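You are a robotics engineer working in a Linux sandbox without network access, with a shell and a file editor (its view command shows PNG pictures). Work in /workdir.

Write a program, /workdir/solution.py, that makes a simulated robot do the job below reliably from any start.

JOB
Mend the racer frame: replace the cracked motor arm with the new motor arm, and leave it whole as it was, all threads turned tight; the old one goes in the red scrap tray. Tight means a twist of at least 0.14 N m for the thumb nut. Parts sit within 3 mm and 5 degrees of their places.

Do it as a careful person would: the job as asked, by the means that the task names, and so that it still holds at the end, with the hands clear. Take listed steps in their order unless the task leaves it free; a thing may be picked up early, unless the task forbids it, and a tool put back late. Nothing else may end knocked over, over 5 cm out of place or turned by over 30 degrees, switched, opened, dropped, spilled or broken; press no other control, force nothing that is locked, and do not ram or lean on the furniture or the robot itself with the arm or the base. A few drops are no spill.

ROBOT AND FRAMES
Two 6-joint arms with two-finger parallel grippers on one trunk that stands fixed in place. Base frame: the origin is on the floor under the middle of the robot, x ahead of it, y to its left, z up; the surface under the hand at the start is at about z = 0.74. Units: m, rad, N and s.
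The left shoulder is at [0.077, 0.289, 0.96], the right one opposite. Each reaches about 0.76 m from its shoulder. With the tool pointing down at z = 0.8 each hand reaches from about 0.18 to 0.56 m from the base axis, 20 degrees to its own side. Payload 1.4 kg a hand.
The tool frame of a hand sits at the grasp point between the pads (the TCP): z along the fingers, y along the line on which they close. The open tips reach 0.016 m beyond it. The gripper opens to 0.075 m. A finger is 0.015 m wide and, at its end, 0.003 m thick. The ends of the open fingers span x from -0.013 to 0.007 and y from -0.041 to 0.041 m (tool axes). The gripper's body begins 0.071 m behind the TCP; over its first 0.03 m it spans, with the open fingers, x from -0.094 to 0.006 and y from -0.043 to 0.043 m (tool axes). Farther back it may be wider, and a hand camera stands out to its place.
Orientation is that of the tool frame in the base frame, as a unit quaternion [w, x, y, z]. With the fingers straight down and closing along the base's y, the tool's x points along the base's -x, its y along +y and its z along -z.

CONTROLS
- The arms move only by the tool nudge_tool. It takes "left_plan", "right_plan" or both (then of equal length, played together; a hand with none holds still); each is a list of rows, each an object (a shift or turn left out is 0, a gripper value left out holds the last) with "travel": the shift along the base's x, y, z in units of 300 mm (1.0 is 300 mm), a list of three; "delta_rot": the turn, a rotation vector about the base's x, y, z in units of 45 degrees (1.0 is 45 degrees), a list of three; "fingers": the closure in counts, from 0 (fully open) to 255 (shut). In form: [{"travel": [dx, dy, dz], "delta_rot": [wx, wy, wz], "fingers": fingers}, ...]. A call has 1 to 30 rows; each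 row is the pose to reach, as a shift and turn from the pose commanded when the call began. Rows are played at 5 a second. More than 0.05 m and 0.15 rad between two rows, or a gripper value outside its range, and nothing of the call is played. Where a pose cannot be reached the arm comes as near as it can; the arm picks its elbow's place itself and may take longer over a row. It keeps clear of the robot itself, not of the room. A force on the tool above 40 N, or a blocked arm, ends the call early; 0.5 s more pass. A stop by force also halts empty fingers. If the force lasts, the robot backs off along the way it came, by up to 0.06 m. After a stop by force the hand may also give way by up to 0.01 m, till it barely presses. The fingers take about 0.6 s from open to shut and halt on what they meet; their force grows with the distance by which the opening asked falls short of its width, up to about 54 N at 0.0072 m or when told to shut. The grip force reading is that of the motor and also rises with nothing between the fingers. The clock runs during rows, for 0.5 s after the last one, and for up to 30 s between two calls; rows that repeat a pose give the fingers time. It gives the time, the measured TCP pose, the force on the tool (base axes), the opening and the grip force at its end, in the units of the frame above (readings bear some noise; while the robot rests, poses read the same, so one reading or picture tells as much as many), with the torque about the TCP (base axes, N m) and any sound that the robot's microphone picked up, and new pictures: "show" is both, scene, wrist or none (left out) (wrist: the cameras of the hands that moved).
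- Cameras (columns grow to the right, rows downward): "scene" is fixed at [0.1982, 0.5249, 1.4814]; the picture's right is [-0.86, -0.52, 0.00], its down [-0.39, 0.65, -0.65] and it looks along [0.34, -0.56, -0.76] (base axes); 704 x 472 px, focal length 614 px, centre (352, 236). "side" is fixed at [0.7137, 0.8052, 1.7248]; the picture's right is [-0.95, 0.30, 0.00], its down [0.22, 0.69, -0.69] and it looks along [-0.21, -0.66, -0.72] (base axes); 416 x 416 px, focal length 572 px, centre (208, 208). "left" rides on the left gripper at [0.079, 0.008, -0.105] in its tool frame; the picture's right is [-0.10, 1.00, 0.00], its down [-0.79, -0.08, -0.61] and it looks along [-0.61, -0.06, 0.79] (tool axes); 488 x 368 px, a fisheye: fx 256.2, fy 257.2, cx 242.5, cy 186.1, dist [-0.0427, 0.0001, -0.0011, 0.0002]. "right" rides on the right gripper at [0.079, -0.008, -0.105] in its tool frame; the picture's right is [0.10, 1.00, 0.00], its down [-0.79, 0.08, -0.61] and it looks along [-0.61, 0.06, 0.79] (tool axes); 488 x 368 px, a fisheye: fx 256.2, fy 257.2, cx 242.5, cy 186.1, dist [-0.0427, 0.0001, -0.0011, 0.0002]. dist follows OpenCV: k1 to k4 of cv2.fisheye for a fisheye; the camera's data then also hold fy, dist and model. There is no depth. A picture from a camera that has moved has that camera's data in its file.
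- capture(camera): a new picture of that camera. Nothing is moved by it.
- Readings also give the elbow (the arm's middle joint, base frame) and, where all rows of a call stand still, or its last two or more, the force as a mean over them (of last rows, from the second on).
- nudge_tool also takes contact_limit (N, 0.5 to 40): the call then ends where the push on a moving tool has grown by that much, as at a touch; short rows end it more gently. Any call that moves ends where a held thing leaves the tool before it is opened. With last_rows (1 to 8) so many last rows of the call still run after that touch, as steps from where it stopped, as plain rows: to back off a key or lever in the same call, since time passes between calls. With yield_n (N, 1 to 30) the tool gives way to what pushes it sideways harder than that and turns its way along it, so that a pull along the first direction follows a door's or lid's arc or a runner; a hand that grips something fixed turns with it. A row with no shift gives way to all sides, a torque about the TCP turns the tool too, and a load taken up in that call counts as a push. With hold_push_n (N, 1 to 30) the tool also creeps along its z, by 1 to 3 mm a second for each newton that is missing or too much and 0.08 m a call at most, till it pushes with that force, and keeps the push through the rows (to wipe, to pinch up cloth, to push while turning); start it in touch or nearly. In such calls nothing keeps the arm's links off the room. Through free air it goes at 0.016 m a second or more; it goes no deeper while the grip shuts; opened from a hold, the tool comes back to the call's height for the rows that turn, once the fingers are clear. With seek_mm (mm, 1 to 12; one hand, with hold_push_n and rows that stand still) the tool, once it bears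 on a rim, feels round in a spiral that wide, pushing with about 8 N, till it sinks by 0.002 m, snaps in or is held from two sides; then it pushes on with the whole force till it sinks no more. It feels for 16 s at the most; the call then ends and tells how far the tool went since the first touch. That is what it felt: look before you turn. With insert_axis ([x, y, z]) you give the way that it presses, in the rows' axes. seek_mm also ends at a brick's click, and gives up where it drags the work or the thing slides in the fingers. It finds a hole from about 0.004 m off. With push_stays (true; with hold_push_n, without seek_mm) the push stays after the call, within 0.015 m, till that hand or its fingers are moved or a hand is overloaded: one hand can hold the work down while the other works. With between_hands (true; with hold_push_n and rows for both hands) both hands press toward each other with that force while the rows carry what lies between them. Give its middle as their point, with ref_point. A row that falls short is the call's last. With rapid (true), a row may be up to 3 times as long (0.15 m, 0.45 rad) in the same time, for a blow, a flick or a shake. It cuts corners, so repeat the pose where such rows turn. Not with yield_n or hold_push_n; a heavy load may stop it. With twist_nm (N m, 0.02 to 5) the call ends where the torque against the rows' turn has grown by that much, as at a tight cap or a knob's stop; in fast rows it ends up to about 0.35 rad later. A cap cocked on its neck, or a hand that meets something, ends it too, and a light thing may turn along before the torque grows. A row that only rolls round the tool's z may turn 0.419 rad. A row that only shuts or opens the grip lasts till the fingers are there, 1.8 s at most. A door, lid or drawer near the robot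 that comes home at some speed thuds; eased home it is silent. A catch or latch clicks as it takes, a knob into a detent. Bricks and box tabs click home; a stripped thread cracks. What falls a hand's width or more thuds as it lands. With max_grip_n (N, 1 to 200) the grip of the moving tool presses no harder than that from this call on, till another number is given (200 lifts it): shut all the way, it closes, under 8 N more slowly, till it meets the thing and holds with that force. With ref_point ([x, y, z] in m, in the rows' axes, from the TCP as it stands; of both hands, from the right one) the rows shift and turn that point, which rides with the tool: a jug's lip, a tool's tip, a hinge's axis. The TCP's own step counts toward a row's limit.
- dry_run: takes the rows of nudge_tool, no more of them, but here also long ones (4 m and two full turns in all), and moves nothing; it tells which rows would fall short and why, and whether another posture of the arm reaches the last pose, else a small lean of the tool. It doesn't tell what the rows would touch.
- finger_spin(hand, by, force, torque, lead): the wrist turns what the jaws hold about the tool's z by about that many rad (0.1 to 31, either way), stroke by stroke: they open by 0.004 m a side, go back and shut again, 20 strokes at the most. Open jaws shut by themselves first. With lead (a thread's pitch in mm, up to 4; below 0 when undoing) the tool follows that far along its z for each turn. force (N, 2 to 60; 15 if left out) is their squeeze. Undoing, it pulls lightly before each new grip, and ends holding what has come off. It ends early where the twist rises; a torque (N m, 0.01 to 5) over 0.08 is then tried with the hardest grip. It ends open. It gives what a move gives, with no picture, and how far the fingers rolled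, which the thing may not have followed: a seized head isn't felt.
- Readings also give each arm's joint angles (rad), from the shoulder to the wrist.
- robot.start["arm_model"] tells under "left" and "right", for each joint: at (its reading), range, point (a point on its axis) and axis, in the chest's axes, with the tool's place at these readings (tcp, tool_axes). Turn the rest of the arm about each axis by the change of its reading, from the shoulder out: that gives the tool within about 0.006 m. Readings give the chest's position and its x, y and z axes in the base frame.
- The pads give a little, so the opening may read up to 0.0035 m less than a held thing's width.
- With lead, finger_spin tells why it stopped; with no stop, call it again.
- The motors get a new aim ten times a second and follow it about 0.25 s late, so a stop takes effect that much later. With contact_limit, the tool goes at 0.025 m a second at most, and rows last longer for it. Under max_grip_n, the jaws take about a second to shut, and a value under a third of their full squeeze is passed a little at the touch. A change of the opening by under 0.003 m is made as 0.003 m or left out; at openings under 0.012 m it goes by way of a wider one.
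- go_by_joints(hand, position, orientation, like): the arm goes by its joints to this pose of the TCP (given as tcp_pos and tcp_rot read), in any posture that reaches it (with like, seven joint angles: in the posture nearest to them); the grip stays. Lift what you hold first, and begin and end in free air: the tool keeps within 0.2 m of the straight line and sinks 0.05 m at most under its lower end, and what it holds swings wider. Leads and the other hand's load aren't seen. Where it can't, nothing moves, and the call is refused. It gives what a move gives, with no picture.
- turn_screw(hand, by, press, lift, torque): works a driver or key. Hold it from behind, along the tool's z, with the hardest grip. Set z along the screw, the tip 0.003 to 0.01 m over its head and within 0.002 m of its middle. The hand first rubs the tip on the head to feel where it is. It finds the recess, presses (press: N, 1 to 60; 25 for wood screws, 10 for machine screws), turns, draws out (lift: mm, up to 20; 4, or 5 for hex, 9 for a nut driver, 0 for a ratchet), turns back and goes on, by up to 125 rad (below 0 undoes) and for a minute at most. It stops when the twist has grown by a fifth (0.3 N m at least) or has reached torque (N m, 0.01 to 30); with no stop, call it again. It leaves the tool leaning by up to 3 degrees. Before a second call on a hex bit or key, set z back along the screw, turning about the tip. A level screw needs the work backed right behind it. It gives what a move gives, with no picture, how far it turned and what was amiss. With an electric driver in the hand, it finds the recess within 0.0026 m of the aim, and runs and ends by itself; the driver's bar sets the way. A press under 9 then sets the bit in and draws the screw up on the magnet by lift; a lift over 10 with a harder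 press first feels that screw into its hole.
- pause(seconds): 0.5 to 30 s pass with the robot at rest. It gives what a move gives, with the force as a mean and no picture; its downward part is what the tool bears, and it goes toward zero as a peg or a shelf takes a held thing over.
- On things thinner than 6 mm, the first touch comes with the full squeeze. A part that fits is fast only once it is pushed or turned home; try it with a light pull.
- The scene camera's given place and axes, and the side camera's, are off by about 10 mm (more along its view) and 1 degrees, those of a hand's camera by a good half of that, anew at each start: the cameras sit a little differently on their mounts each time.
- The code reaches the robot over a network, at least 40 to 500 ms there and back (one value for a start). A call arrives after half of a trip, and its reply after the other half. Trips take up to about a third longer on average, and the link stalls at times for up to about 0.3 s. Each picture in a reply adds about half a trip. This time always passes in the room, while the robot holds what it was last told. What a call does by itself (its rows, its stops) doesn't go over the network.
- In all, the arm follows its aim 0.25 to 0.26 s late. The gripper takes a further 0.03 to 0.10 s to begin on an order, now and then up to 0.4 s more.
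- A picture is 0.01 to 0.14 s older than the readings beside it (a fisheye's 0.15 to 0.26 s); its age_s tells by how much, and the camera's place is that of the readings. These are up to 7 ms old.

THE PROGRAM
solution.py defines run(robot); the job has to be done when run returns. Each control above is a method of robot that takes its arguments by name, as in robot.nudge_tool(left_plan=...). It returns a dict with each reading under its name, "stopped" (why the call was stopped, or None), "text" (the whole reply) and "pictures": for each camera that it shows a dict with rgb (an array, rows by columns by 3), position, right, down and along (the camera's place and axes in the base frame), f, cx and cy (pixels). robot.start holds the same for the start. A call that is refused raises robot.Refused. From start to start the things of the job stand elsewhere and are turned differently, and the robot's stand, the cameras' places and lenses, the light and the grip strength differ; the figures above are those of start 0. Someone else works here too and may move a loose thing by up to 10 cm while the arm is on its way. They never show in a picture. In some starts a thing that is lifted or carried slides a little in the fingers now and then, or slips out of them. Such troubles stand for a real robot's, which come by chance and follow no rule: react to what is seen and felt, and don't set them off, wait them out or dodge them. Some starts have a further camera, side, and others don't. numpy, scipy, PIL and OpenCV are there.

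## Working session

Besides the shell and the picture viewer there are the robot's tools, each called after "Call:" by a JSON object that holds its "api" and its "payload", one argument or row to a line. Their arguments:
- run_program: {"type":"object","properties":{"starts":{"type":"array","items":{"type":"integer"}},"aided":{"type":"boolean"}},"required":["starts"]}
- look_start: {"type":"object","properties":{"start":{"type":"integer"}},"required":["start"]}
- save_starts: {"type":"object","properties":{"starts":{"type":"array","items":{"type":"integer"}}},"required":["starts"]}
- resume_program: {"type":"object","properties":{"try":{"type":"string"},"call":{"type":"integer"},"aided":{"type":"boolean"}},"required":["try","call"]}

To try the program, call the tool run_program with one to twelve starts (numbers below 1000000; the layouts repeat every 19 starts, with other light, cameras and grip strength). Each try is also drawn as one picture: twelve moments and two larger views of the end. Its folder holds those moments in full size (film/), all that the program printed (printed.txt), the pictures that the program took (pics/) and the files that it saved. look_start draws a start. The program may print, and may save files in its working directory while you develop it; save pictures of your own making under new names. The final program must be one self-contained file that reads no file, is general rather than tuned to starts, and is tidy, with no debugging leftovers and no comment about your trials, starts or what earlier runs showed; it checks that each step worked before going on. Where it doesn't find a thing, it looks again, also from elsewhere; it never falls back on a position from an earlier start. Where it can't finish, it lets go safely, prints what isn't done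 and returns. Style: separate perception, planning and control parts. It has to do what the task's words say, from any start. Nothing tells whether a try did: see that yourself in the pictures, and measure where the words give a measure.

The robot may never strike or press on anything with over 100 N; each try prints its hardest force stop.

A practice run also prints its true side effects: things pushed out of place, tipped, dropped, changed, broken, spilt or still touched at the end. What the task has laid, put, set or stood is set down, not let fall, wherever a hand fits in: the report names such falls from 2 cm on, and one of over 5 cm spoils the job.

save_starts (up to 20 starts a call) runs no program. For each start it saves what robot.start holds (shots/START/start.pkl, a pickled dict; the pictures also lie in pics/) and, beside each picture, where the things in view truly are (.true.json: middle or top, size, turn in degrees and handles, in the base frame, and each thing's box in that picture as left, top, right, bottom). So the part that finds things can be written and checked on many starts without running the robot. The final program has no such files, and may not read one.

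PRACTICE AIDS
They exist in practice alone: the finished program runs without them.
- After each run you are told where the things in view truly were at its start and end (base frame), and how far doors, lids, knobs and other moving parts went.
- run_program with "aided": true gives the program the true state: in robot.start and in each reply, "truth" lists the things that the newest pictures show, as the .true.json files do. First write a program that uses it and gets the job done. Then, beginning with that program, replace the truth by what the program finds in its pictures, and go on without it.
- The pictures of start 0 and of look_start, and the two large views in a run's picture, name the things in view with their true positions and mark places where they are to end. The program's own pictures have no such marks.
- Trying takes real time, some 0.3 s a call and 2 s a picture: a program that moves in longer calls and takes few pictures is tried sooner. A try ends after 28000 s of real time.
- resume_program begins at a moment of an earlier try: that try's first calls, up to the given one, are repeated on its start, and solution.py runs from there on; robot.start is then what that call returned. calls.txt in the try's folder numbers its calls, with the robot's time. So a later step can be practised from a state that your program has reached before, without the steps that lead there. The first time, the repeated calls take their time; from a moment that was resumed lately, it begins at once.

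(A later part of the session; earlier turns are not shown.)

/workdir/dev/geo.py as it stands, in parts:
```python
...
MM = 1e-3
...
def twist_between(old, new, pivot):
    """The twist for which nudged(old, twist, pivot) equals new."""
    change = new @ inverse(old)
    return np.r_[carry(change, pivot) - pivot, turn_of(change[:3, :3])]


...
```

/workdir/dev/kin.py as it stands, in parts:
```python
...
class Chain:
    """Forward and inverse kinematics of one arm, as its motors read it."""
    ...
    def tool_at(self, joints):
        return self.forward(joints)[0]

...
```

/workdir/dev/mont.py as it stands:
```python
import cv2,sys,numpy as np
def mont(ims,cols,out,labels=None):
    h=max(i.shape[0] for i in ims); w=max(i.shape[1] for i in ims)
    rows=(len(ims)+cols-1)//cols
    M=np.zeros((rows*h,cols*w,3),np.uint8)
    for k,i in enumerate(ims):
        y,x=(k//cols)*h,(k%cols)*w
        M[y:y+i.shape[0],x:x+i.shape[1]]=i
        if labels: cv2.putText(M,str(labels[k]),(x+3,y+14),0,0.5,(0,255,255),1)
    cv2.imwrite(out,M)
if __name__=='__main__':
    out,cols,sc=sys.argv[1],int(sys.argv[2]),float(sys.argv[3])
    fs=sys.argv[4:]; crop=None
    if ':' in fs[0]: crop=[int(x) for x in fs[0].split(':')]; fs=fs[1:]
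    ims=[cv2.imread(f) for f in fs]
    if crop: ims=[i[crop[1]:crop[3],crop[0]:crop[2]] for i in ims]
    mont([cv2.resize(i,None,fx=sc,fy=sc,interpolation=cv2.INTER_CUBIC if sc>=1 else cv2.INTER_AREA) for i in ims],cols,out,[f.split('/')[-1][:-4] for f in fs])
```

```bash
cd /workdir/dev; cat belief.py find.py
```

```text
EDGE_NOISE = 0.8
MODEL_SLACK = spread(0.1, 0.05)


class Belief:
    """One joint Gaussian estimate of the errors of the arms and the poses of the cameras and parts."""

    def __init__(self):
        self.nodes, self.doubt = [], np.zeros((0, 0))

    def enrol(self, node, covariance):
        size = len(self.doubt)
        node.span = slice(size, size + len(covariance))
        self.nodes.append(node)
        self.doubt = np.pad(self.doubt, (0, len(covariance)))
        self.loosen(node, covariance)

    def loosen(self, node, covariance):
        self.doubt[node.span, node.span] += covariance

    def restate(self, node, rows):
        """Let a node's error become this linear function of all the errors."""
        self.doubt[node.span] = rows @ self.doubt
        self.doubt[:, node.span] = self.doubt @ rows.T

    def rows(self, node, matrix):
        out = np.zeros((len(matrix), len(self.doubt)))
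        out[:, node.span] = matrix
        return out

    def remember(self):
        return [node.state for node in self.nodes], self.doubt.copy()

    def recall(self, memory, change=None):
        """Go back to a remembered estimate, moved by a change of the errors if one is given."""
        states, doubt = memory
        self.doubt = doubt.copy()
        for node, state in zip(self.nodes, states):
            node.state = state if change is None else node.shifted(state, change[node.span])

    def explain(self, body, camera, frame):
        """The likeliest change of the errors that shows a body at this pose in the camera's frame."""
        twist = twist_between(np.eye(4), inverse(body.world) @ camera.world @ frame, np.zeros(3))
        slope = body.slope_against(camera)
        return self.doubt @ slope.T @ np.linalg.solve(slope @ self.doubt @ slope.T + spread(1, 1), twist)

    def fit(self, view, camera, bodies, reaches, change=None, bystanders=()):
        """Refine the estimate on a picture's edges. Gives the share and count of each body's edges that agree.

        Bystanders hide what lies behind them, but their own edges are not relied on."""
        memory = self.remember()
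        change = np.zeros(len(self.doubt)) if change is None else change
        self.recall(memory, change)
        shapes, doubt = [body.shape for body in bodies], self.doubt
        trusted = relied_on = np.array([body not in bystanders for body in bodies])
        agreement = np.zeros((2, len(bodies)))

        def frames():
            back = inverse(camera.world)
            return np.array([back @ body.world for body in bodies])

        for reach in (*reaches, reaches[-1]):
            outline = Outline(view, shapes, frames())
            if not len(outline.points):
                break
            found, clarity = outline.match(frames(), reach)
            slopes = {k: bodies[k].slope_against(camera) for k in np.unique(outline.owner) if trusted[k]}
            for _ in range(3):
                gaps, jacobian = outline.gaps(frames(), found)
                weights = clarity / (1 + (gaps / (0.3 * reach)) ** 2) / EDGE_NOISE ** 2
                stiffness, pull = np.zeros_like(doubt), np.zeros(len(doubt))
                for k, slope in slopes.items():
                    own = outline.owner == k
                    weighted = jacobian[own].T * weights[own]
                    soften = slope.T @ np.linalg.inv(np.eye(6) + weighted @ jacobian[own] @ MODEL_SLACK)
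                    stiffness += soften @ weighted @ jacobian[own] @ slope
                    pull += soften @ weighted @ gaps[own]
                doubt = np.linalg.solve(np.eye(len(doubt)) + memory[1] @ stiffness, memory[1])
                change = doubt @ (stiffness @ change - pull)
                self.recall(memory, change)
            agree = (np.abs(outline.gaps(frames(), found)[0]) < 1.0) & (clarity > 0.3)
            counts = np.bincount(outline.owner, agree, len(bodies))
            agreement = counts / np.maximum(np.bincount(outline.owner, minlength=len(bodies)), 1), counts
            trusted = relied_on & ((agreement[0] > 0.4) | (reach > 3))
        self.doubt = (doubt + doubt.T) / 2
        return {body: (share, int(count)) for body, share, count in zip(bodies, *agreement)}


class Body:
    """A part or a camera: a pose relative to its parent, or to the room if it has none."""

    def __init__(self, belief, name, shape=(), frame=None, parent=None, covariance=np.zeros((6, 6))):
        self.belief, self.name, self.shape, self.parent = belief, name, shape, parent
        self.placed = frame is not None
        self.state = frame if self.placed else np.eye(4)
        belief.enrol(self, covariance)

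    @staticmethod
    def shifted(state, twist):
        return state @ pose(twist[:3], turn(twist[3:]))

    @property
    def world(self):
        return self.parent.world @ self.state if self.parent else self.state

    def slope(self):
        """The body's twist in the room for a unit change of each error."""
        own = self.belief.rows(self, adjoint(self.world))
        return own + self.parent.slope() if self.parent else own

    def slope_against(self, other):
        return adjoint(inverse(self.world)) @ (self.slope() - other.slope() if other else self.slope())

    def put(self, frame, covariance, parent=None):
        """Forget what was known of the pose, and assume this one."""
        self.belief.restate(self, self.belief.rows(self, np.zeros((6, 6))))
        self.belief.loosen(self, covariance)
        self.state, self.parent, self.placed = frame, parent, True

    def attach(self, parent):
        """From now on the body moves with this parent."""
        self.belief.restate(self, self.slope_against(parent))
        self.state, self.parent = inverse(parent.world) @ self.world, parent

    def loosen(self, covariance, pivot=(0, 0, 0)):
        """Allow for a chance movement about a point of the body."""
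        about = adjoint(pose(pivot))
        self.belief.loosen(self, about @ covariance @ about.T)


CELL = 3 * MM
WORK_AREA = np.array([[0.12, -0.48], [0.72, 0.63]])
KINDS = ("table", "grey", "black", "green", "purple", "red", "not red")


def pairs(points):
    """Points with their mirror images across both level axes."""
    return sorted({(i * x, j * y, z) for x, y, z in points for i in (-1, 1) for j in (-1, 1)})


def ring(radius, z, count=8):
    return [tuple(point) for point in circle(0, 0, z, radius, count)[0]]


# Spots by which each thing is recognised from above, in millimetres, and what they have to look like.
MARKS = {
    "racer": {"green": pairs([(0, 0, 49), (30, 0, 33), (30, 14, 33), (45, 17, 33), (60, 17, 33)]),
              "purple": pairs([(79, 79, 39)]),
              "grey": pairs([(35, 35, 29), (0, 50, 6), (25, 80, 6), (85, 30, 6)]),
              "table": pairs([(0, 122, 0), (30, 122, 0), (122, 0, 0), (122, 30, 0)])},
    "arm": {"purple": [(112, 0, 16)],
            "grey": [(x, 0, 5) for x in (26, 32, 52, 60, 68, 76)],
            "table": [(x, y, 0) for x in (15, 35, 55) for y in (-18, 18)] + [(0, 0, 0)]},
    "plate": {"green": pairs([(0, 0, 20), (35, 0, 4), (35, 16, 4), (60, 16, 4)]),
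              "table": pairs([(74, 0, 0), (74, 15, 0), (40, 31, 0), (60, 31, 0)])},
    "nut": {"grey": ring(6.5, 16), "black": [(0, 0, 16)], "table": ring(26, 0)},
    "tray": {"red": pairs([(0, 0, 4), (40, 20, 4), (90, 0, 28), (90, 40, 28), (0, 60, 28), (70, 60, 28)]),
             "not red": pairs([(106, 0, 14), (106, 45, 14), (0, 77, 14), (70, 77, 14)])},
}


def table_look(view, camera):
    """The table's look in a picture: the commonest bright hue over the work area."""
    spots = np.stack(np.meshgrid(*(np.linspace(low, high, 60) for low, high in WORK_AREA.T), TABLE_HEIGHT), -1)
    pixels = view.project(carry(inverse(camera), spots[:, :, 0]))
    looks = look_of(view.sample(pixels))[view.shows(pixels)]
    looks = looks[(looks[:, 0] > 4.1) & (np.abs(looks[:, 1] - 0.3) < 0.35) & (np.abs(looks[:, 2]) < 0.2)]
    if len(looks) < 30:
        return np.array(LOOKS["table"])
    crowd = (np.abs(looks[:, 1] - looks[:, 1, None]) < 0.04).sum(1)
    return np.median(looks[np.abs(looks[:, 1] - looks[crowd.argmax(), 1]) < 0.07], axis=0)


class Overhead:
    """A picture seen as from above: how much each spot of the work area looks like each kind of surface."""

    def __init__(self, view, camera, table, covers=()):
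        self.view, self.back = view, inverse(camera)
        shade, blue, green = np.moveaxis(look_of(cv2.GaussianBlur(view.rgb, (0, 0), 0.8)) - table, -1, 0)
        plain = ramp(np.abs(green), 0.25, 0.13)
        red = ramp(blue, -0.6, -0.85) * ramp(green, -0.15, -0.3)
        wide = np.ones((5, 5))
        kinds = [plain * ramp(np.abs(blue), 0.17, 0.1) * ramp(shade, -1.2, -0.8),
                 plain * np.maximum(ramp(blue, -0.08, -0.16) * ramp(blue, -0.6, -0.45), ramp(shade, -0.5, -0.9)),
                 cv2.dilate(ramp(shade - cv2.blur(shade, (11, 11)), -0.1, -0.35), wide),
                 ramp(green, 0.2, 0.35) * ramp(blue, -0.3, -0.45),
                 cv2.blur(cv2.dilate(ramp(green, -0.15, -0.3) * ramp(blue, -0.1, 0.05), wide), (3, 3)), red, 1 - red]
        self.kinds = dict(zip(KINDS, kinds))
        self.clear = np.ones(shade.shape, np.float32)
        if covers:
            coarse = np.stack(np.meshgrid(*(np.arange(2, size, 4) for size in shade.shape[::-1])), -1)
            depth = first_hits([c.shape for c in covers], [self.back @ c.world for c in covers], view.rays(coarse.reshape(-1, 2)))[0]
            free = np.isinf(depth).reshape(coarse.shape[:2]).astype(np.float32)
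            self.clear = cv2.resize(cv2.erode(free, np.ones((3, 3))), shade.shape[::-1])

    def layer(self, kind, xs, ys, height, unseen):
        spots = np.stack(np.meshgrid(xs, ys, TABLE_HEIGHT + height, indexing="ij"), -1)[:, :, 0]
        pixels = self.view.project(carry(self.back, spots)).astype(np.float32)
        seen = self.view.shows(pixels) * cv2.remap(self.clear, pixels, None, cv2.INTER_LINEAR)
        return (seen * cv2.remap(self.kinds[kind], pixels, None, cv2.INTER_LINEAR) + (1 - seen) * unseen).astype(np.float32)

    def locate(self, marks, area=WORK_AREA, yaws=np.arange(-180, 180, 5) * DEG, allowed=None):
        """The pose on the table at which a thing's marks fit best, and how well they do, from 0 to 1."""
        border = math.ceil(max(math.hypot(x, y) for spots in marks.values() for x, y, _ in spots) * MM / CELL)
        xs, ys = (np.arange(low - border * CELL, high + border * CELL, CELL) for low, high in np.transpose(area))
        layers = {(kind, z): self.layer(kind, xs, ys, z * MM, 0.45)
                  for kind, spots in marks.items() for z in {spot[2] for spot in spots}}
        xs, ys = xs[border:-border], ys[border:-border]
        start = np.ones((len(xs), len(ys)), np.float32)
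        if allowed:
            start *= allowed(np.stack(np.meshgrid(xs, ys, indexing="ij"), -1))
        best = 0.0, flat_pose(xs[0], ys[0], TABLE_HEIGHT)
        for yaw in yaws:
            score = start.copy()
            for kind, spots in marks.items():
                cells = border + np.round(carry(flat_pose(0, 0, 0, yaw), spots) * MM / CELL).astype(int)
                score *= sum(layers[kind, spot[2]][i:i + len(xs), j:j + len(ys)] for spot, (i, j, _) in zip(spots, cells)) / len(spots)
            score = cv2.blur(score, (3, 3)) / 2 + score / 2
            i, j = np.unravel_index(score.argmax(), score.shape)
            if score[i, j] > best[0]:
                best = float(score[i, j]), flat_pose(xs[i], ys[j], TABLE_HEIGHT, yaw)
        return best
```

```bash
cd /workdir/dev; cat arm.py bench.py hand.py dv.py dbg.py all.py e8.py
```

```text
PASSING_ERRORS = np.array([5, 5, 7, 7, 5, 5]) * 1e-3


class Arm:
    """Where a hand truly is: its readings corrected by steady joint offsets, a shifted base and passing errors."""

    def __init__(self, belief, start, side):
        chest = pose(start["chest position"], Rotation.from_matrix(np.array(start["chest axes"]).T).as_matrix())
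        self.belief, self.side, self.chain = belief, side, Chain(start["arm_model"][side], chest)
        self.state, self.joints = np.zeros(15), self.chain.zero
        belief.enrol(self, np.diag(np.r_[np.full(6, 0.035), 0.012, 0.012, 0.004, PASSING_ERRORS] ** 2))
        self.fingers = Body(belief, "fingers", frame=np.eye(4), parent=self)
        self.note(start)
        mount = inverse(self.read) @ View(start["pictures"][side]).reported
        self.camera = Body(belief, side, frame=mount, parent=self, covariance=spread(6, 0.5))

    def note(self, reply):
        """Take in the readings of a reply; the passing errors change as the arm moves."""
        w, x, y, z = reply[self.side + "_tcp_rot"]
        self.read = pose(reply[self.side + "_tcp_pos"], Rotation.from_quat([x, y, z, w]).as_matrix())
        self.opening = reply[self.side + "_grip_width"]
        joints = self.chain.solve(self.read, np.array(reply[self.side + "_joint angles"])[MOVING_JOINTS])[0]
        travel = np.abs(joints - self.joints)
        kept = math.exp(-travel.max() / 0.5)
        play = 0.0004 + np.minimum(0.002, travel / 2 + travel.max() / 20)
        fade = np.r_[np.ones(9), np.full(6, kept)]
        self.joints, self.state = joints, self.state * fade
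        self.belief.restate(self, self.belief.rows(self, np.diag(fade)))
        self.belief.loosen(self, np.diag(np.r_[np.zeros(9), PASSING_ERRORS ** 2 * (1 - kept ** 2) + play ** 2]))

    @staticmethod
    def shifted(state, change):
        return state + change

    @property
    def offsets(self):
        return self.state[:6] + self.state[9:]

    @property
    def world(self):
        return pose(self.state[6:9]) @ self.chain.tool_at(self.joints + self.offsets)

    def slope(self):
        tool, jacobian = self.chain.forward(self.joints + self.offsets)
        about = adjoint(pose(tool[:3, 3] + self.state[6:9]))
        return self.belief.rows(self, about @ np.hstack([jacobian, np.eye(6)[:, :3], jacobian]))

    def joints_for(self, goal, seed=None):
        """The joint readings that put the tool truly at a pose, and whether they do."""
        chain = self.chain.shifted(self.offsets)
        return chain.solve(pose(-self.state[6:9]) @ goal, self.joints if seed is None else seed)


ARM_SEATS = [flat_pose(0, 0, 23 * MM, (45 + 90 * k) * DEG) for k in range(4)]
PLATE_SEAT = flat_pose(0, 0, 29 * MM)
NUT_SEATS = [flat_pose(x * MM, 0, 33 * MM) for x in (-52, 52)]
WIDE, NEAR = (10, 8, 6, 4, 2.5, 1.5), (6, 4, 2.5, 1.5)


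class Bench:
    """What is known about the things on the table, and the ways to measure them in pictures."""

    def __init__(self, start):
        belief = self.belief = Belief()
        self.arms = {side: Arm(belief, start, side) for side in ("left", "right")}
        self.views = {name: View(picture) for name, picture in start["pictures"].items()}
        self.cameras = {name: self.arms[name].camera if name in self.arms else
                        Body(belief, name, frame=view.reported, covariance=spread(12, 1.2))
                        for name, view in self.views.items()}
        self.tables = {name: table_look(view, view.reported) for name, view in self.views.items()}
        self.table = Body(belief, "table", TABLE_SHAPE, flat_pose(0, 0, TABLE_HEIGHT))
        self.jig = Body(belief, "jig", SHAPES["jig"])
        self.body = Body(belief, "racer body", SHAPES["body"])
        self.fitted = [Body(belief, "motor arm", SHAPES["arm"]) for _ in ARM_SEATS]
        self.plate = Body(belief, "clamp plate", SHAPES["plate"])
        self.nuts = [Body(belief, "thumb nut", SHAPES["nut"]) for _ in NUT_SEATS]
        self.spare = Body(belief, "new motor arm", SHAPES["arm"])
        self.tray = Body(belief, "scrap tray", SHAPES["tray"])
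        self.racer = [self.jig, self.body, *self.fitted, self.plate, *self.nuts]
        self.things = [self.table, *self.racer, self.spare, self.tray]

    def calibrate(self, arm):
        """Measure how a hand's camera sits on its mount, from the fingers' outline."""
        view, camera = self.views[arm.side], arm.camera
        arm.fingers.shape = finger_shapes(arm.opening, True)
        backdrop = Body(self.belief, "backdrop", BACKDROP, np.eye(4), camera)
        frames = np.array([inverse(camera.state), np.eye(4)])
        outline = Outline(view, [arm.fingers.shape, backdrop.shape], frames)
        span = np.arange(-16, 16.1) * MM
        shifts = np.stack(np.meshgrid(span, span, span[::4]), -1).reshape(-1, 3)
        support = outline.support(view.project(outline.seen(frames)[:, None] - shifts)).mean(0)
        change = np.zeros(len(self.belief.doubt))
        change[camera.span][:3] = shifts[(support - 0.003 * (shifts ** 2).sum(1) / (6 * MM) ** 2).argmax()]
        return self.belief.fit(view, camera, [arm.fingers, backdrop], (4, 3, 2.5, 1.5), change)[arm.fingers][0]

    def assume_racer(self, frame):
        self.jig.put(frame, flat_spread(40, 6))
        self.body.put(np.eye(4), flat_spread(0.5, 0.4), self.jig)
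        for part, seat in zip(self.fitted, ARM_SEATS):
            part.put(seat, flat_spread(0.4, 0.5), self.body)
        self.plate.put(PLATE_SEAT, flat_spread(0.4, 0.3), self.body)
        for nut, seat in zip(self.nuts, NUT_SEATS):
            nut.put(seat, spread(0.2, 0), self.body)

    def covers(self, name):
        if name not in self.arms:
            return []
        self.arms[name].fingers.shape = finger_shapes(self.arms[name].opening)
        return [self.arms[name].fingers]

    def overhead(self, name):
        return Overhead(self.views[name], self.cameras[name].world, self.tables[name], self.covers(name))

    def fit(self, name, reaches=NEAR, change=None, target=None):
        """Measure the racer, a target and what the hand holds in a camera's newest picture."""
        bodies = [thing for thing in self.things if thing.placed]
        measured = [thing for thing in bodies if thing in (self.jig, target) or thing.parent in
                    (self.jig, self.body, self.arms.get(name, self.jig))]
        for part in measured:
            if part.parent is self.body and part.shape is not SHAPES["nut"]:
                part.loosen(flat_spread(0.1, 0.2), part.shape[0].middle / 2)
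        self.body.loosen(flat_spread(0.1, 0.1))
        return self.belief.fit(self.views[name], self.cameras[name], bodies + self.covers(name), reaches, change,
                               [thing for thing in bodies if thing not in measured])

    def find(self, name, part, marks, area=WORK_AREA, yaws=np.arange(-180, 180, 5) * DEG):
        score, frame = self.overhead(name).locate(marks, area, yaws)
        part.put(frame, flat_spread(5, 8 * (len(yaws) > 1)))
        return score, self.fit(name, WIDE, target=part)

    def register(self, name, reach=0.11):
        """Bring a camera's picture in line with the racer, which may show well away from where it is expected."""
        centre, camera = self.jig.world, self.cameras[name]
        score, frame = self.overhead(name).locate(MARKS["racer"], centre[:2, 3] + [[-reach], [reach]],
                                                  yaw_of(centre) + np.arange(-15, 16, 3) * DEG)
        memory = self.belief.remember()
        seen = self.fit(name, WIDE, self.belief.explain(self.jig, camera, inverse(camera.world) @ frame))
        return score, seen


def agreement(seen, *parts):
    """The share and count of the edges of some parts, taken together, that a picture bore out."""
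    results = [seen[part] for part in parts if seen.get(part, (0, 0))[1]]
    count = sum(count for _, count in results)
    return count / max(1.0, sum(count / share for share, count in results)), count


TOOL_DOWN = np.diag([-1.0, 1.0, -1.0])
FULL_OPENING = 0.075
# How far each joint's command must lead the joint before friction lets it follow, in rad.
DEAD_BAND = np.array([5, 15, 11, 12, 8, 7]) * 1e-3


def grip_pose(tip, yaw, lean):
    """Tool pose with the pads over a spot and the fingertips at its height.

    The tool is turned about the vertical, and leans so that the tips point away from the camera."""
    axes = turn((0, 0, yaw)) @ turn((0, -lean, 0)) @ TOOL_DOWN
    position = np.array(tip) - axes @ (-0.5 * MM, 0, 10 * MM)
    position[2] = tip[2] + (16 * math.cos(lean) + 5.5 * abs(math.sin(lean))) * MM
    return pose(position, axes)


def between(start, goal, step, angle):
    """Poses from one pose to another in steps that slow down at the end."""
    twist = twist_between(start, goal, start[:3, 3])
    count = max(1, math.ceil(max(np.linalg.norm(twist[:3]) / step, np.linalg.norm(twist[3:]) / angle)))
    shares = np.arange(1, count + 1) / count
    if count > 1:
        shares = np.r_[shares[:-1], 1 - 0.4 / count, 1 - 0.12 / count, 1]
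    return [nudged(start, twist * share, start[:3, 3]) for share in shares]


class Hand:
    """Commands one arm, and keeps track of the pose that it was last told to take."""

    def __init__(self, robot, bench, side):
        self.robot, self.bench, self.side, self.arm = robot, bench, side, bench.arms[side]
        self.reply, self.aim, self.aim_joints = robot.start, self.arm.read, self.arm.joints

    def _short_rows(self, rows):
        """The same rows, with any that is longer than the robot takes cut in pieces."""
        out, last, last_pose = [], self.aim_joints, self.aim
        for joints, opening in rows:
            aim = self.arm.chain.tool_at(joints)
            twist = twist_between(last_pose, aim, last_pose[:3, 3])
            count = max(1, math.ceil(max(np.linalg.norm(twist[:3]) / 0.046, np.linalg.norm(twist[3:]) / 0.147)))
            out += [(last + (joints - last) * k / count, opening) for k in range(1, count + 1)]
            last, last_pose = joints, aim
        return out

    def play(self, rows, show=False, **options):
        """Command a list of (joint angles, opening or None) rows."""
        rows = self._short_rows(rows)
        for first in range(0, len(rows), 30):
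            plan = []
            for joints, opening in rows[first:first + 30]:
                aim = self.arm.chain.tool_at(joints)
                twist = twist_between(self.aim, aim, self.aim[:3, 3])
                plan.append({"travel": list(twist[:3] / 0.3), "delta_rot": list(twist[3:] / (45 * DEG))})
                if opening is not None:
                    plan[-1]["fingers"] = int(round(255 * (1 - np.clip(opening / FULL_OPENING, 0, 1))))
            if show and first + 30 >= len(rows):
                options["show"] = "wrist"
            self.reply = self.robot.nudge_tool(**{self.side + "_plan": plan}, **options)
            self.arm.note(self.reply)
            self.aim, self.aim_joints = aim, joints
            if self.side in self.reply.get("pictures", {}):
                self.bench.views[self.side] = View(self.reply["pictures"][self.side])
            if self.reply["stopped"]:
                self.aim, self.aim_joints = self.arm.read, self.arm.joints
                return False
        return True

    def rows_along(self, poses, opening=None):
        """Rows through true tool poses, each joint led by its dead band in the way it is going."""
        rows, last = [], self.arm.joints
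        for goal in poses:
            joints, reached = self.arm.joints_for(goal, last)
            if not reached:
                raise RuntimeError("out of reach")
            rows.append((joints + DEAD_BAND * np.clip((joints - last) / 0.002, -1, 1), opening))
            last = joints
        return rows

    def glide(self, goal, opening=None, step=0.03, angle=0.1, **options):
        rows = self.rows_along(between(self.arm.world, goal, step, angle), opening)
        return self.play(rows + rows[-1:], **options)

    def grip(self, opening, rest=3, **options):
        return self.play([(self.aim_joints, opening)] * rest, **options)


import pickle,glob,json,time,sys,os
np.set_printoptions(linewidth=220,suppress=True,precision=2)
U=np.array([MM,MM,MM,DEG,DEG,DEG])
def draw(B,name,sc=2,view=None):
    view=view or B.views[name]; bodies=[t for t in B.things if t.placed]+B.covers(name)
    back=inverse(B.cameras[name].world); fr=np.array([back@b.world for b in bodies]); ol=Outline(view,[b.shape for b in bodies],fr)
    im=cv2.resize((255*(view.rgb[:,:,::-1]/255)**0.8).astype(np.uint8),None,fx=sc,fy=sc,interpolation=cv2.INTER_CUBIC)
    if len(ol.points):
        f,cl=ol.match(fr,1.5); g=ol.gaps(fr,f)[0]
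        for p,gg,c in zip(view.project(ol.seen(fr)),g,cl):
            x,y=np.round((p+.5)*sc-.5).astype(int); im[max(y,0):y+1+(sc>1),max(x,0):x+1+(sc>1)]=(0,255,255) if abs(gg)<1 and c>.3 else (0,0,255)
    return im
def sshow(seen): return ' '.join('%s %.2f/%d'%(b.name.split()[-1][:4] if 'new' not in b.name and 'crack' not in b.name else b.name[:3],s,c) for b,(s,c) in seen.items() if c)
def fp(fr): return np.r_[fr[:3,3]/MM,yaw_of(fr)/DEG,tilt_of(fr)/DEG]
class Rec:
    def __init__(s,r): s._r=r; s.start=r.start; s.Refused=r.Refused; s.log=[('start',{},r.start)]; s.n=0
    def __getattr__(s,name):
        if name.startswith('_'): raise AttributeError(name)
        def f(**kw):
            o=getattr(s._r,name)(**kw); s.log.append((name,kw,o)); s.n+=1
            if o.get('stopped'): print('   [%d] STOPPED'%s.n,o['stopped'])
            for l in o['text'].split('\n'):
                if l and not l.startswith(('left','right','chest','clock','taken')): print('   [%d] >'%s.n,l[:300])
            return o
        return f
    def save(s): pickle.dump(s.log,open('log.pkl','wb'))
def truth(o,name): return [t for t in o.get('truth',[]) if t['name']==name]
def tshow(o,*names): return [(t['centre'],t['yaw'],t['tilt']) for n in names for t in truth(o,n)]
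def fshow(h): return 'F %s T %s w %.1f g %.0f'%(h.reply[h.side+'_force'],h.reply[h.side+'_torque'],h.arm.opening/MM,h.reply[h.side+'_gripper_force'])
def start_bench(st,cracked=2):
    B=Bench(st); [B.calibrate(A) for A in B.arms.values()]
    s,f=B.overhead('scene').locate(MARKS['racer'],yaws=np.arange(-90,90,5)*DEG); B.assume_racer(f)
    B.cracked=B.fitted[cracked]; B.cracked.shape=SHAPES['cracked']; B.cracked.name='cracked arm'
    for name in B.views: B.register(name)
    B.find('scene',B.spare,MARKS['arm']); B.find('scene',B.tray,MARKS['tray'])
    return B
for _f in ('geo','cam','kin','solids','shapes','belief','find','arm','bench','dv'): exec(compile(open(f'/workdir/dev/{_f}.py').read(),_f+'.py','exec'))
from mont import mont
def shot(n):
    st=pickle.load(open(f'/workdir/shots/{n}/start.pkl','rb'))
    th=[t for f in glob.glob(f'/workdir/shots/{n}/pics/*.true.json') for t in json.load(open(f))['things']]
    b=[t for t in th if t['name']=='racer body'][0]; a=[t for t in th if t['name']=='motor arm' and t['centre'][2]<0.77][0]; tr=[t for t in th if t['name']=='scrap tray'][0]
    return st,b,a,tr
def rlog(n): return pickle.load(open(glob.glob(f'/workdir/runs/{n:03d}_*/log.pkl')[0],'rb'))
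def run(robot):
    robot=Rec(robot); B=start_bench(robot.start); L=Hand(robot,B,'left'); A=L.arm; out=[]
    def rec(tag,look):
        if look: B.fit('left')
        out.append((tag,L.aim_joints.copy(),A.joints.copy(),look,inverse(B.jig.world)@A.world,A.read.copy(),np.array(L.reply['left_force'])))
    try:
        for k,(p,yaw,lean) in enumerate((((0.052,0,0.075),0,20),((-0.042,-0.042,0.07),-135,0))):
            at=lambda dz: grip_pose(carry(B.jig.world,p)+(0,0,dz),yaw*DEG,lean*DEG)
            L.glide(at(0.05),0.03,show=True); B.fit('left',WIDE); L.glide(at(0.02),show=True); B.fit('left')
            q=lambda dz: A.joints_for(at(dz))[0]
            zs=list(np.arange(20,-10,-1.5))+list(np.arange(-10,10,2))+list(np.arange(10,-10,-1.5))
            qs=[q(z*MM) for z in zs]
            for j in qs: L.play([(j,None)]*2,show=True); rec('slow%d'%k,True)
            q0=qs[12]; rng=np.random.default_rng(k)
            for mode in range(3):
              for i in range(8):
                goal=q0+rng.normal(size=6)*0.004
                amps=[np.linspace(1.8,0.2,9),np.linspace(2.4,0.3,14),np.linspace(3,0.3,20)][mode]
                rows=[(goal+DEAD_BAND*np.array([1.5,1,-1,1,1,1])*a*(-1)**n,None) for n,a in enumerate(amps) for _ in range([2,2,1][mode])]
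                L.play(rows+[(goal,None)],show=True); rec('dith%d%d'%(k,mode),True)
    finally: robot.save(); pickle.dump((out,A.chain.__dict__),open('out.pkl','wb'))
```

```bash
cd /workdir/dev; cat > t19.py <<'EOF'
exec(open('/workdir/dev/all.py').read())
out,ch=pickle.load(open('/workdir/runs/011_start4/out.pkl','rb'))
C=Chain.__new__(Chain); C.__dict__=ch
last=None
for tag,aim,q,look,T,R,F in out:
    A=C.tool_at(aim); e=twist_between(A,R,A[:3,3])/U
    if tag.startswith('slow'):
        print(tag,'aimz %.1f'%((A[2,3]-0.74)/MM),'dq',np.round((q-aim)*1e3).astype(int),'err',np.round(e,1),'true',np.round(T[:3,3]/MM,1),'true-read',np.round((T[:3,3]-R[:3,3]-(out[0][4][:3,3]-out[0][5][:3,3]))/MM,1),F)
EOF
python3 t19.py
```

```text
slow0 aimz 111.5 dq [-1 14 -5  9 -2 -3] err [-2.6  1.  -6.2  0.2  1.1 -0.2] true [ 45.6   0.8 105.9] true-read [0. 0. 0.] [-1.7  1.5 -0.3]
slow0 aimz 110.0 dq [-1 12 -7  9 -1 -4] err [-1.8  1.3 -4.7  0.2  0.8 -0.2] true [ 46.    0.2 105.7] true-read [-0.4 -0.9 -0.2] [ 2.5 -0.2  0.7]
slow0 aimz 108.5 dq [ -1  13 -14  16  -1  -4] err [-1.8  1.2 -3.3  0.2  0.8 -0.2] true [ 45.9  -0.1 105.7] true-read [-0.5 -1.  -0.1] [ 1.7 -1.4  0.3]
slow0 aimz 107.0 dq [ -1  12 -17  18  -2  -4] err [-1.4  1.  -1.8  0.1  0.7 -0.2] true [ 46.2  -0.3 105.8] true-read [-0.7 -1.1  0. ] [ 2.4 -0.8 -0.3]
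slow0 aimz 105.5 dq [ -1   7 -13  14  -1  -4] err [-1.1  0.8 -0.7  0.1  0.5 -0.2] true [ 46.7  -0.8 105.5] true-read [-0.5 -1.3  0.1] [ 1.3 -0.6  0.1]
slow0 aimz 104.0 dq [ -2  10 -21  18  -1  -2] err [-0.3  1.   0.4  0.1  0.4 -0.1] true [ 47.3  -1.1 105.2] true-read [-0.8 -1.8  0.2] [ 1.6 -0.9  0.2]
slow0 aimz 102.5 dq [ -2  10 -20  19  -2  -4] err [-0.7  1.2  0.1  0.1  0.5 -0.2] true [ 46.9  -1.1 103.2] true-read [-0.8 -2.1  0. ] [ 1.  -0.5  0.5]
slow0 aimz 101.0 dq [ -2   9 -11  14  -3  -4] err [-1.7  1.1 -2.2  0.1  0.7 -0.2] true [46.  -0.9 99.3] true-read [-0.7 -1.8 -0.1] [ 1.7 -0.6 -0.6]
slow0 aimz 99.5 dq [ -2   9 -10  13  -3  -4] err [-1.7  1.2 -2.2  0.1  0.7 -0.2] true [45.9 -1.  97.6] true-read [-0.7 -2.  -0.3] [ 1.3 -0.9  0.1]
slow0 aimz 98.0 dq [  0  10 -10  14  -1  -3] err [-2.2  0.9 -3.1  0.2  0.8 -0.2] true [45.5 -1.1 95.3] true-read [-0.6 -1.7 -0.2] [ 2.5 -0.3 -0.3]
slow0 aimz 96.5 dq [-1  7 -5  9 -2 -4] err [-1.5  1.1 -2.4  0.1  0.6 -0.2] true [46.  -1.2 94.4] true-read [-0.8 -2.  -0.2] [ 3.1 -0.8  0.3]
slow0 aimz 95.0 dq [ -1   8 -10  12  -2  -3] err [-1.4  0.7 -2.   0.1  0.6 -0.2] true [46.2 -1.3 93.3] true-read [-0.7 -1.7 -0.2] [ 2.4 -0.5  1. ]
slow0 aimz 93.5 dq [-1  5 -4 10 -2 -4] err [-1.7  1.  -1.8  0.1  0.6 -0.2] true [45.8 -1.2 92. ] true-read [-0.8 -2.  -0.3] [ 1.7 -0.8  0.4]
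slow0 aimz 92.0 dq [  0   5 -10  13  -1  -3] err [-1.3  0.6 -0.4  0.1  0.5 -0.2] true [46.3 -1.5 92. ] true-read [-0.7 -1.9 -0.2] [ 1.2 -0.6  0.8]
slow0 aimz 90.5 dq [ 0  2 -6 10  0 -3] err [-1.4  0.3  0.2  0.1  0.4 -0.2] true [46.5 -1.6 91.1] true-read [-0.5 -1.7 -0.2] [ 2.3 -0.2  0.2]
slow0 aimz 89.0 dq [ 0  1  0  5 -2 -3] err [-1.4  0.3 -0.8  0.   0.4 -0.2] true [46.5 -1.6 88.4] true-read [-0.6 -1.6 -0.4] [ 1.9 -0.1  0.6]
slow0 aimz 87.5 dq [ 0  3  0  7 -1 -2] err [-2.3  0.4 -1.8  0.1  0.6 -0.2] true [45.9 -1.5 86.1] true-read [-0.2 -1.6 -0.2] [ 0.4 -0.3  0.6]
slow0 aimz 86.0 dq [ 0  1  2  6 -1 -2] err [-2.1  0.3 -1.   0.1  0.5 -0.2] true [45.8 -1.6 85.4] true-read [-0.5 -1.7 -0.2] [ 2.  -0.7  1.1]
slow0 aimz 84.5 dq [ 1  1 -4 12 -1 -2] err [-2.   0.2  0.2  0.1  0.5 -0.2] true [45.9 -1.6 85.1] true-read [-0.5 -1.6 -0.2] [ 1.6 -0.2 -0.7]
slow0 aimz 83.0 dq [ 1 -2  7  4 -1 -2] err [-2.5  0.3 -0.9  0.1  0.5 -0.2] true [45.5 -1.6 82.2] true-read [-0.4 -1.7 -0.5] [ 1.2 -0.2 -0.6]
slow0 aimz 81.5 dq [ 0  1 -5 15 -1 -2] err [-2.4  0.4  0.5  0.1  0.6 -0.2] true [45.6 -1.6 82.2] true-read [-0.4 -1.8 -0.4] [-0.3  0.2 -1. ]
slow0 aimz 83.5 dq [ 0 -2  8  3 -1 -2] err [-2.4  0.5 -1.4  0.1  0.5 -0.2] true [45.4 -1.7 82.2] true-read [-0.6 -1.9 -0.5] [ 1.  -0.7  1.1]
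slow0 aimz 85.5 dq [ 0 -1 14 -4 -1 -3] err [-2.3  0.8 -3.4  0.1  0.5 -0.2] true [45.5 -1.6 82.2] true-read [-0.6 -2.2 -0.5] [ 0.7  0.6 -0.4]
slow0 aimz 87.5 dq [  0   1  18 -10  -1  -3] err [-2.2  0.8 -5.2  0.1  0.5 -0.2] true [45.5 -1.7 82.3] true-read [-0.7 -2.3 -0.6] [ 0.  -0.4 -0.1]
slow0 aimz 89.5 dq [  0   2  22 -16  -1  -3] err [-2.1  0.8 -7.   0.1  0.5 -0.2] true [45.6 -1.7 82.4] true-read [-0.7 -2.3 -0.7] [-0.7  0.  -0.5]
slow0 aimz 91.5 dq [  1   5  18 -17   0  -2] err [-1.4 -0.3 -7.4  0.1  0.4 -0.2] true [46.4 -2.  84.2] true-read [-0.5 -1.5 -0.5] [-4.1  1.7 -0.7]
slow0 aimz 93.5 dq [  0   4  21 -19  -3  -5] err [-1.3  0.1 -7.5  0.   0.4 -0.3] true [46.6 -2.  86. ] true-read [-0.4 -1.9 -0.6] [-1.8  0.2 -0.2]
slow0 aimz 95.5 dq [ -1   8  10 -12  -2  -3] err [-0.5  0.3 -6.6  0.   0.4 -0.2] true [47.2 -2.2 88.7] true-read [-0.7 -2.3 -0.8] [-0.5  0.1 -0.9]
slow0 aimz 97.5 dq [ -1   6  15 -15  -3  -4] err [-0.8  0.7 -6.7  0.   0.4 -0.2] true [46.8 -2.1 90.8] true-read [-0.8 -2.6 -0.6] [-1.6  1.7 -0.6]
slow0 aimz 99.5 dq [ -1   6  15 -16  -3  -4] err [-0.7  0.6 -7.2  0.   0.4 -0.2] true [46.8 -2.1 92.3] true-read [-0.8 -2.5 -0.6] [-0.6  0.  -0.8]
slow0 aimz 101.5 dq [ -1   5  19 -16  -1  -2] err [-1.3  1.  -7.8  0.1  0.5 -0.1] true [46.1 -1.9 93.9] true-read [-0.9 -2.7 -0.4] [-1.3  0.4 -1.3]
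slow0 aimz 100.0 dq [-1  7  5 -5  0 -2] err [-0.7  0.6 -4.9  0.1  0.4 -0.1] true [46.6 -2.2 95.3] true-read [-1.  -2.6 -0.4] [-1.9  0.5  0.2]
slow0 aimz 98.5 dq [ 0 11 -8  6 -1 -3] err [-0.8  0.3 -3.3  0.1  0.5 -0.2] true [46.8 -2.3 95.4] true-read [-0.7 -2.4 -0.4] [-0.5 -0.5  0.3]
slow0 aimz 97.0 dq [-1  5 -2  4  0 -1] err [-0.9  0.6 -2.2  0.1  0.4 -0.1] true [46.6 -2.2 95.3] true-read [-0.8 -2.6 -0.1] [-0.4  0.   0.3]
slow0 aimz 95.5 dq [ 0  5 -9 11  0 -3] err [-0.9  0.4 -0.5  0.1  0.4 -0.2] true [46.5 -2.3 95.3] true-read [-0.9 -2.4 -0.2] [ 1.3 -0.2 -0.5]
slow0 aimz 94.0 dq [ 1  3 -9 13  0 -2] err [-1.2  0.1  0.4  0.1  0.4 -0.2] true [46.4 -2.3 94.7] true-read [-0.7 -2.2 -0.3] [ 2.1 -0.2  0.2]
slow0 aimz 92.5 dq [ 0  2 -5 12 -1 -2] err [-1.8  0.3 -0.   0.1  0.5 -0.2] true [45.9 -2.1 92.8] true-read [-0.6 -2.1 -0.3] [ 1.4 -0.3  0.5]
slow0 aimz 91.0 dq [ 1  3  2  8  0 -2] err [-2.9  0.5 -2.5  0.2  0.7 -0.1] true [44.9 -1.8 88.8] true-read [-0.6 -2.1 -0.2] [ 1.7 -0.3  0.3]
slow0 aimz 89.5 dq [-1  1  5  6 -1 -4] err [-2.8  1.6 -2.4  0.2  0.7 -0.1] true [44.7 -1.8 87.4] true-read [-0.9 -3.2 -0.3] [ 4.7 -1.8  0.4]
slow0 aimz 88.0 dq [ 1  1  0 12  0 -2] err [-3.1  0.3 -1.1  0.2  0.7 -0.1] true [44.6 -1.8 86.8] true-read [-0.7 -1.8 -0.7] [ 5.  -1.9  0.8]
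slow0 aimz 86.5 dq [ 1  1  4 10 -1 -2] err [-3.5  0.7 -2.2  0.2  0.8 -0.2] true [44.4 -1.7 84.6] true-read [-0.5 -2.2 -0.3] [ 1.8 -0.5  0.9]
slow0 aimz 85.0 dq [ 0 -1  6  6 -1 -2] err [-2.8  0.5 -1.1  0.1  0.6 -0.2] true [45.1 -1.9 84.1] true-read [-0.5 -2.2 -0.4] [ 3.  -0.4 -0.7]
slow0 aimz 83.5 dq [ 0 -4  6  7 -1 -3] err [-2.5  0.8  0.2  0.1  0.5 -0.2] true [45.2 -2.  84.2] true-read [-0.7 -2.6 -0.1] [ 2.1 -0.4  1.1]
slow0 aimz 82.0 dq [-1 -2 -1 10 -2 -2] err [-1.6  0.7  1.3  0.   0.4 -0.1] true [46.1 -2.1 83.6] true-read [-0.7 -2.6 -0.3] [ 1.4 -0.8  0.6]
slow1 aimz 103.3 dq [-3 -6  6  2 -1  0] err [-0.9  1.7  1.2 -0.   0.1  0.1] true [-42.5 -39.7 106.4] true-read [ 4.7 -4.8  1.3] [ 0.7 -0.3 -0.1]
slow1 aimz 101.8 dq [-3 -7  2  7 -1 -1] err [-0.8  1.7  2.6 -0.   0.1  0.1] true [-42.2 -39.8 106.3] true-read [ 4.9 -4.8  1.3] [ 0.9 -0.4  0.5]
slow1 aimz 100.3 dq [-3 -9  0 10 -3 -1] err [-0.7  1.6  4.  -0.1  0.1  0.1] true [-42.  -39.8 106.3] true-read [ 5.  -4.7  1.4] [-0.2 -0.3  0.6]
slow1 aimz 98.8 dq [ -2 -10   3   7  -1   0] err [-0.8  1.3  3.9 -0.1 -0.   0.1] true [-41.8 -40.  104.8] true-read [ 5.3 -4.7  1.5] [-0.3 -0.6  0.8]
slow1 aimz 97.3 dq [ -3 -12  -1  10  -2   0] err [-0.4  1.2  5.2 -0.2 -0.1  0.1] true [-41.4 -40.1 104.8] true-read [ 5.3 -4.7  1.7] [0.8 1.3 0.5]
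slow1 aimz 95.8 dq [ -2 -12  -6  16  -2  -3] err [-0.1  0.9  6.8 -0.2 -0.1 -0. ] true [-40.8 -40.5 104.8] true-read [ 5.5 -4.7  1.6] [-1.4  0.2 -0.3]
slow1 aimz 94.3 dq [ -2 -14  -8  17  -2  -2] err [ 0.4  0.6  8.  -0.2 -0.2 -0. ] true [-40.2 -40.9 104.7] true-read [ 5.7 -4.8  1.8] [-1.1 -0.1  0.6]
slow1 aimz 92.8 dq [ -3 -15  -9  14  -3  -3] err [ 1.5  0.3  8.7 -0.4 -0.4 -0. ] true [-39.3 -41.2 103.8] true-read [ 5.5 -4.9  1.7] [0.6 0.6 0.6]
slow1 aimz 91.3 dq [ -2 -18   0   9  -2  -2] err [ 0.2  0.5  7.7 -0.3 -0.4 -0. ] true [-40.4 -40.8 101.4] true-read [ 5.8 -4.7  1.8] [-1.2  0.5  1.4]
slow1 aimz 89.8 dq [ -2 -17  -5  13  -3  -2] err [ 0.9  0.2  8.9 -0.4 -0.4 -0. ] true [-39.7 -41.1 101.2] true-read [ 5.7 -4.7  2. ] [ 0.4  0.  -0.1]
slow1 aimz 88.3 dq [ -2 -16  -6  12  -3  -2] err [ 0.9 -0.2  8.5 -0.4 -0.4 -0. ] true [-39.6 -41.3  99. ] true-read [ 5.9 -4.6  1.6] [ 1.1 -0.2  0.8]
slow1 aimz 86.8 dq [ -2 -17  -5  13  -3  -2] err [ 0.8 -0.1  8.9 -0.4 -0.4 -0. ] true [-39.5 -41.4  98.1] true-read [ 6.1 -4.8  1.8] [ 0.5 -0.3  0.2]
slow1 aimz 85.3 dq [ -2 -15  -6  13  -2  -2] err [ 0.9  0.1  8.1 -0.3 -0.4 -0. ] true [-39.7 -41.4  95.3] true-read [ 5.7 -4.9  1.3] [0.5 0.8 0.7]
slow1 aimz 83.8 dq [ -2 -16  -1   8  -2  -2] err [ 0.6  0.4  7.1 -0.3 -0.4 -0. ] true [-39.8 -41.3  93.3] true-read [ 6.  -5.2  1.8] [0.5 0.9 0.4]
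slow1 aimz 82.3 dq [ -2 -15  -4  11  -2  -2] err [ 0.9  0.2  7.5 -0.3 -0.4 -0. ] true [-39.3 -41.6  92. ] true-read [ 6.2 -5.2  1.6] [ 0.6 -0.8  0.7]
slow1 aimz 80.8 dq [ -4 -11  -9  14  -2  -1] err [ 1.2  0.9  6.9 -0.2 -0.2  0.1] true [-40.  -41.2  89.6] true-read [ 5.2 -5.5  1.3] [ 1.7 -1.5  0.9]
slow1 aimz 79.3 dq [ -2 -12  -6  10  -2   0] err [ 1.3  0.2  6.9 -0.3 -0.4  0.1] true [-39.1 -41.7  88.3] true-read [ 6.  -5.4  1.6] [-0.5  0.3  0.6]
slow1 aimz 77.8 dq [ -1 -13 -10  12  -1  -1] err [ 1.9 -0.7  8.1 -0.4 -0.5 -0. ] true [-38.3 -42.2  88.1] true-read [ 6.2 -5.   1.7] [0.1 0.6 0. ]
slow1 aimz 76.3 dq [ -2 -13 -13  16  -1   0] err [ 2.3 -0.2  9.1 -0.4 -0.5  0.1] true [-38.  -42.4  87.6] true-read [ 6.1 -5.7  1.6] [-0.2  0.3  1. ]
slow1 aimz 74.8 dq [ -1 -16  -9  11  -1  -1] err [ 2.3 -0.8  9.1 -0.4 -0.7 -0. ] true [-38.  -42.4  86.2] true-read [ 6.1 -5.1  1.7] [0.2 0.8 0.9]
slow1 aimz 73.4 dq [ -2 -10 -13  13  -3  -2] err [ 2.2 -0.7  7.4 -0.4 -0.4 -0. ] true [-37.9 -42.4  82.8] true-read [ 6.3 -5.1  1.4] [ 0.2 -0.1  0.5]
slow1 aimz 75.3 dq [-2 -8 -8  7 -3 -3] err [ 2.2 -0.5  5.5 -0.4 -0.4 -0. ] true [-38.  -42.3  82.7] true-read [ 6.2 -5.3  1.3] [0.7 0.8 0.3]
slow1 aimz 77.3 dq [-3 -6 -4  0 -3 -3] err [ 2.1 -0.4  3.4 -0.4 -0.4 -0. ] true [-38.1 -42.3  82.6] true-read [ 6.2 -5.3  1.3] [0.2 0.1 0.9]
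slow1 aimz 79.3 dq [-3 -3  0 -6 -3 -3] err [ 2.1 -0.4  1.5 -0.4 -0.4 -0. ] true [-38.1 -42.3  82.6] true-read [ 6.2 -5.4  1.2] [ 0.7 -0.5  1. ]
slow1 aimz 81.3 dq [ -1   0   2 -10  -2  -1] err [ 1.7 -0.6 -0.4 -0.3 -0.4 -0. ] true [-38.1 -42.4  82.6] true-read [ 6.6 -5.3  1.1] [ 0.4  0.3 -0.2]
slow1 aimz 83.3 dq [ -1   2   5 -13  -2  -1] err [ 1.1 -0.4 -2.2 -0.2 -0.2 -0. ] true [-38.7 -42.2  82.6] true-read [ 6.6 -5.2  0.9] [ 0.   1.1 -0.7]
slow1 aimz 85.3 dq [ -2   5   8 -15  -2  -2] err [ 0.7  0.1 -4.1 -0.2 -0.1 -0. ] true [-39.2 -41.8  82.7] true-read [ 6.5 -5.4  0.9] [-0.5 -0.2 -1.3]
slow1 aimz 87.3 dq [ -2   6  10 -15  -1  -2] err [-0.2  0.6 -5.3 -0.   0.1 -0. ] true [-40.2 -41.4  83.6] true-read [ 6.4 -5.4  1. ] [-1.2  1.1 -0.2]
slow1 aimz 89.3 dq [ -2   9   9 -12  -3  -3] err [-0.7  1.  -6.2 -0.   0.4 -0. ] true [-40.5 -41.1  84.3] true-read [ 6.6 -5.5  0.7] [-0.7  0.3 -0.9]
slow1 aimz 91.3 dq [ -2  11  12 -15  -2   0] err [-1.   1.4 -7.7  0.1  0.4  0.1] true [-40.9 -40.9  84.9] true-read [ 6.5 -5.7  0.7] [-0.6 -0.1 -1.2]
slow1 aimz 93.3 dq [ -1  12  18 -20  -1  -1] err [-1.6  1.2 -9.6  0.2  0.5 -0. ] true [-41.3 -40.8  85. ] true-read [ 6.6 -5.4  0.7] [0. 0. 0.]
slow1 aimz 91.8 dq [ -1  11  12 -15  -1  -1] err [-1.4  1.1 -8.   0.2  0.5 -0. ] true [-41.2 -40.9  85.2] true-read [ 6.6 -5.4  0.8] [ 0.3 -0.1 -0.6]
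slow1 aimz 90.3 dq [ -1   9  10 -11  -2  -1] err [-1.3  0.8 -6.4  0.1  0.4 -0. ] true [-41.2 -40.9  85.3] true-read [ 6.5 -5.1  0.8] [ 0.3 -0.4 -0.7]
slow1 aimz 88.8 dq [-2  7  7 -7 -2 -2] err [-1.1  1.  -5.   0.1  0.4 -0. ] true [-41.1 -40.9  85.3] true-read [ 6.3 -5.4  0.9] [ 0.  -0.8 -0.5]
slow1 aimz 87.3 dq [-2  7  1 -1 -2  0] err [-0.8  1.1 -3.4  0.1  0.4  0.1] true [-41.  -41.   85.4] true-read [ 6.2 -5.5  0.9] [ 0.8 -0.1 -0.3]
slow1 aimz 85.8 dq [-1  4  0  3 -2 -2] err [-1.1  0.8 -2.   0.1  0.4 -0. ] true [-41.1 -41.   85.4] true-read [ 6.4 -5.2  1. ] [ 0.1 -0.2  0.1]
slow1 aimz 84.3 dq [-2  4 -4  8 -2  0] err [-0.7  1.2 -0.8  0.1  0.4  0.1] true [-41.  -41.   85.1] true-read [ 6.1 -5.7  1. ] [0.3 0.4 0.5]
slow1 aimz 82.8 dq [-2  2 -4 10 -2 -2] err [-1.   0.9  0.2  0.1  0.4 -0. ] true [-41.2 -41.   84.6] true-read [ 6.2 -5.3  1. ] [ 1.8 -1.1 -0.4]
slow1 aimz 81.3 dq [-1  0 -7 15 -2 -1] err [-1.1  0.7  1.7  0.1  0.4 -0. ] true [-41.2 -41.   84.6] true-read [ 6.3 -5.1  1. ] [ 1.  -0.1  0.7]
slow1 aimz 79.8 dq [-1 -4 -4  9 -3 -2] err [-0.1  0.2  2.9 -0.1  0.1 -0. ] true [-40.3 -41.5  84.5] true-read [ 6.1 -5.1  1.2] [ 0.1 -1.4  0.2]
slow1 aimz 78.3 dq [ -2  -4 -10  14  -3   0] err [ 0.4  0.5  4.2 -0.1  0.1  0.1] true [-39.9 -41.7  84.4] true-read [ 6.1 -5.7  1.4] [ 0.8 -0.4 -0.1]
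slow1 aimz 76.8 dq [-2 -8 -7 12 -2 -2] err [ 0.4  0.1  5.1 -0.2 -0.1 -0. ] true [-39.8 -41.8  83.9] true-read [ 6.2 -5.4  1.4] [0.3 0.5 0.3]
slow1 aimz 75.3 dq [-1 -9 -8 12 -2 -1] err [ 0.9 -0.3  6.  -0.2 -0.2 -0. ] true [-38.9 -42.3  83.6] true-read [ 6.5 -5.5  1.7] [ 1.9 -1.1  0.2]
slow1 aimz 73.9 dq [ -2  -9 -11  13  -2   0] err [ 1.9 -0.2  6.8 -0.3 -0.4  0.1] true [-38.4 -42.7  82.9] true-read [ 6.1 -5.9  1.6] [-0.2  0.1  1. ]
```

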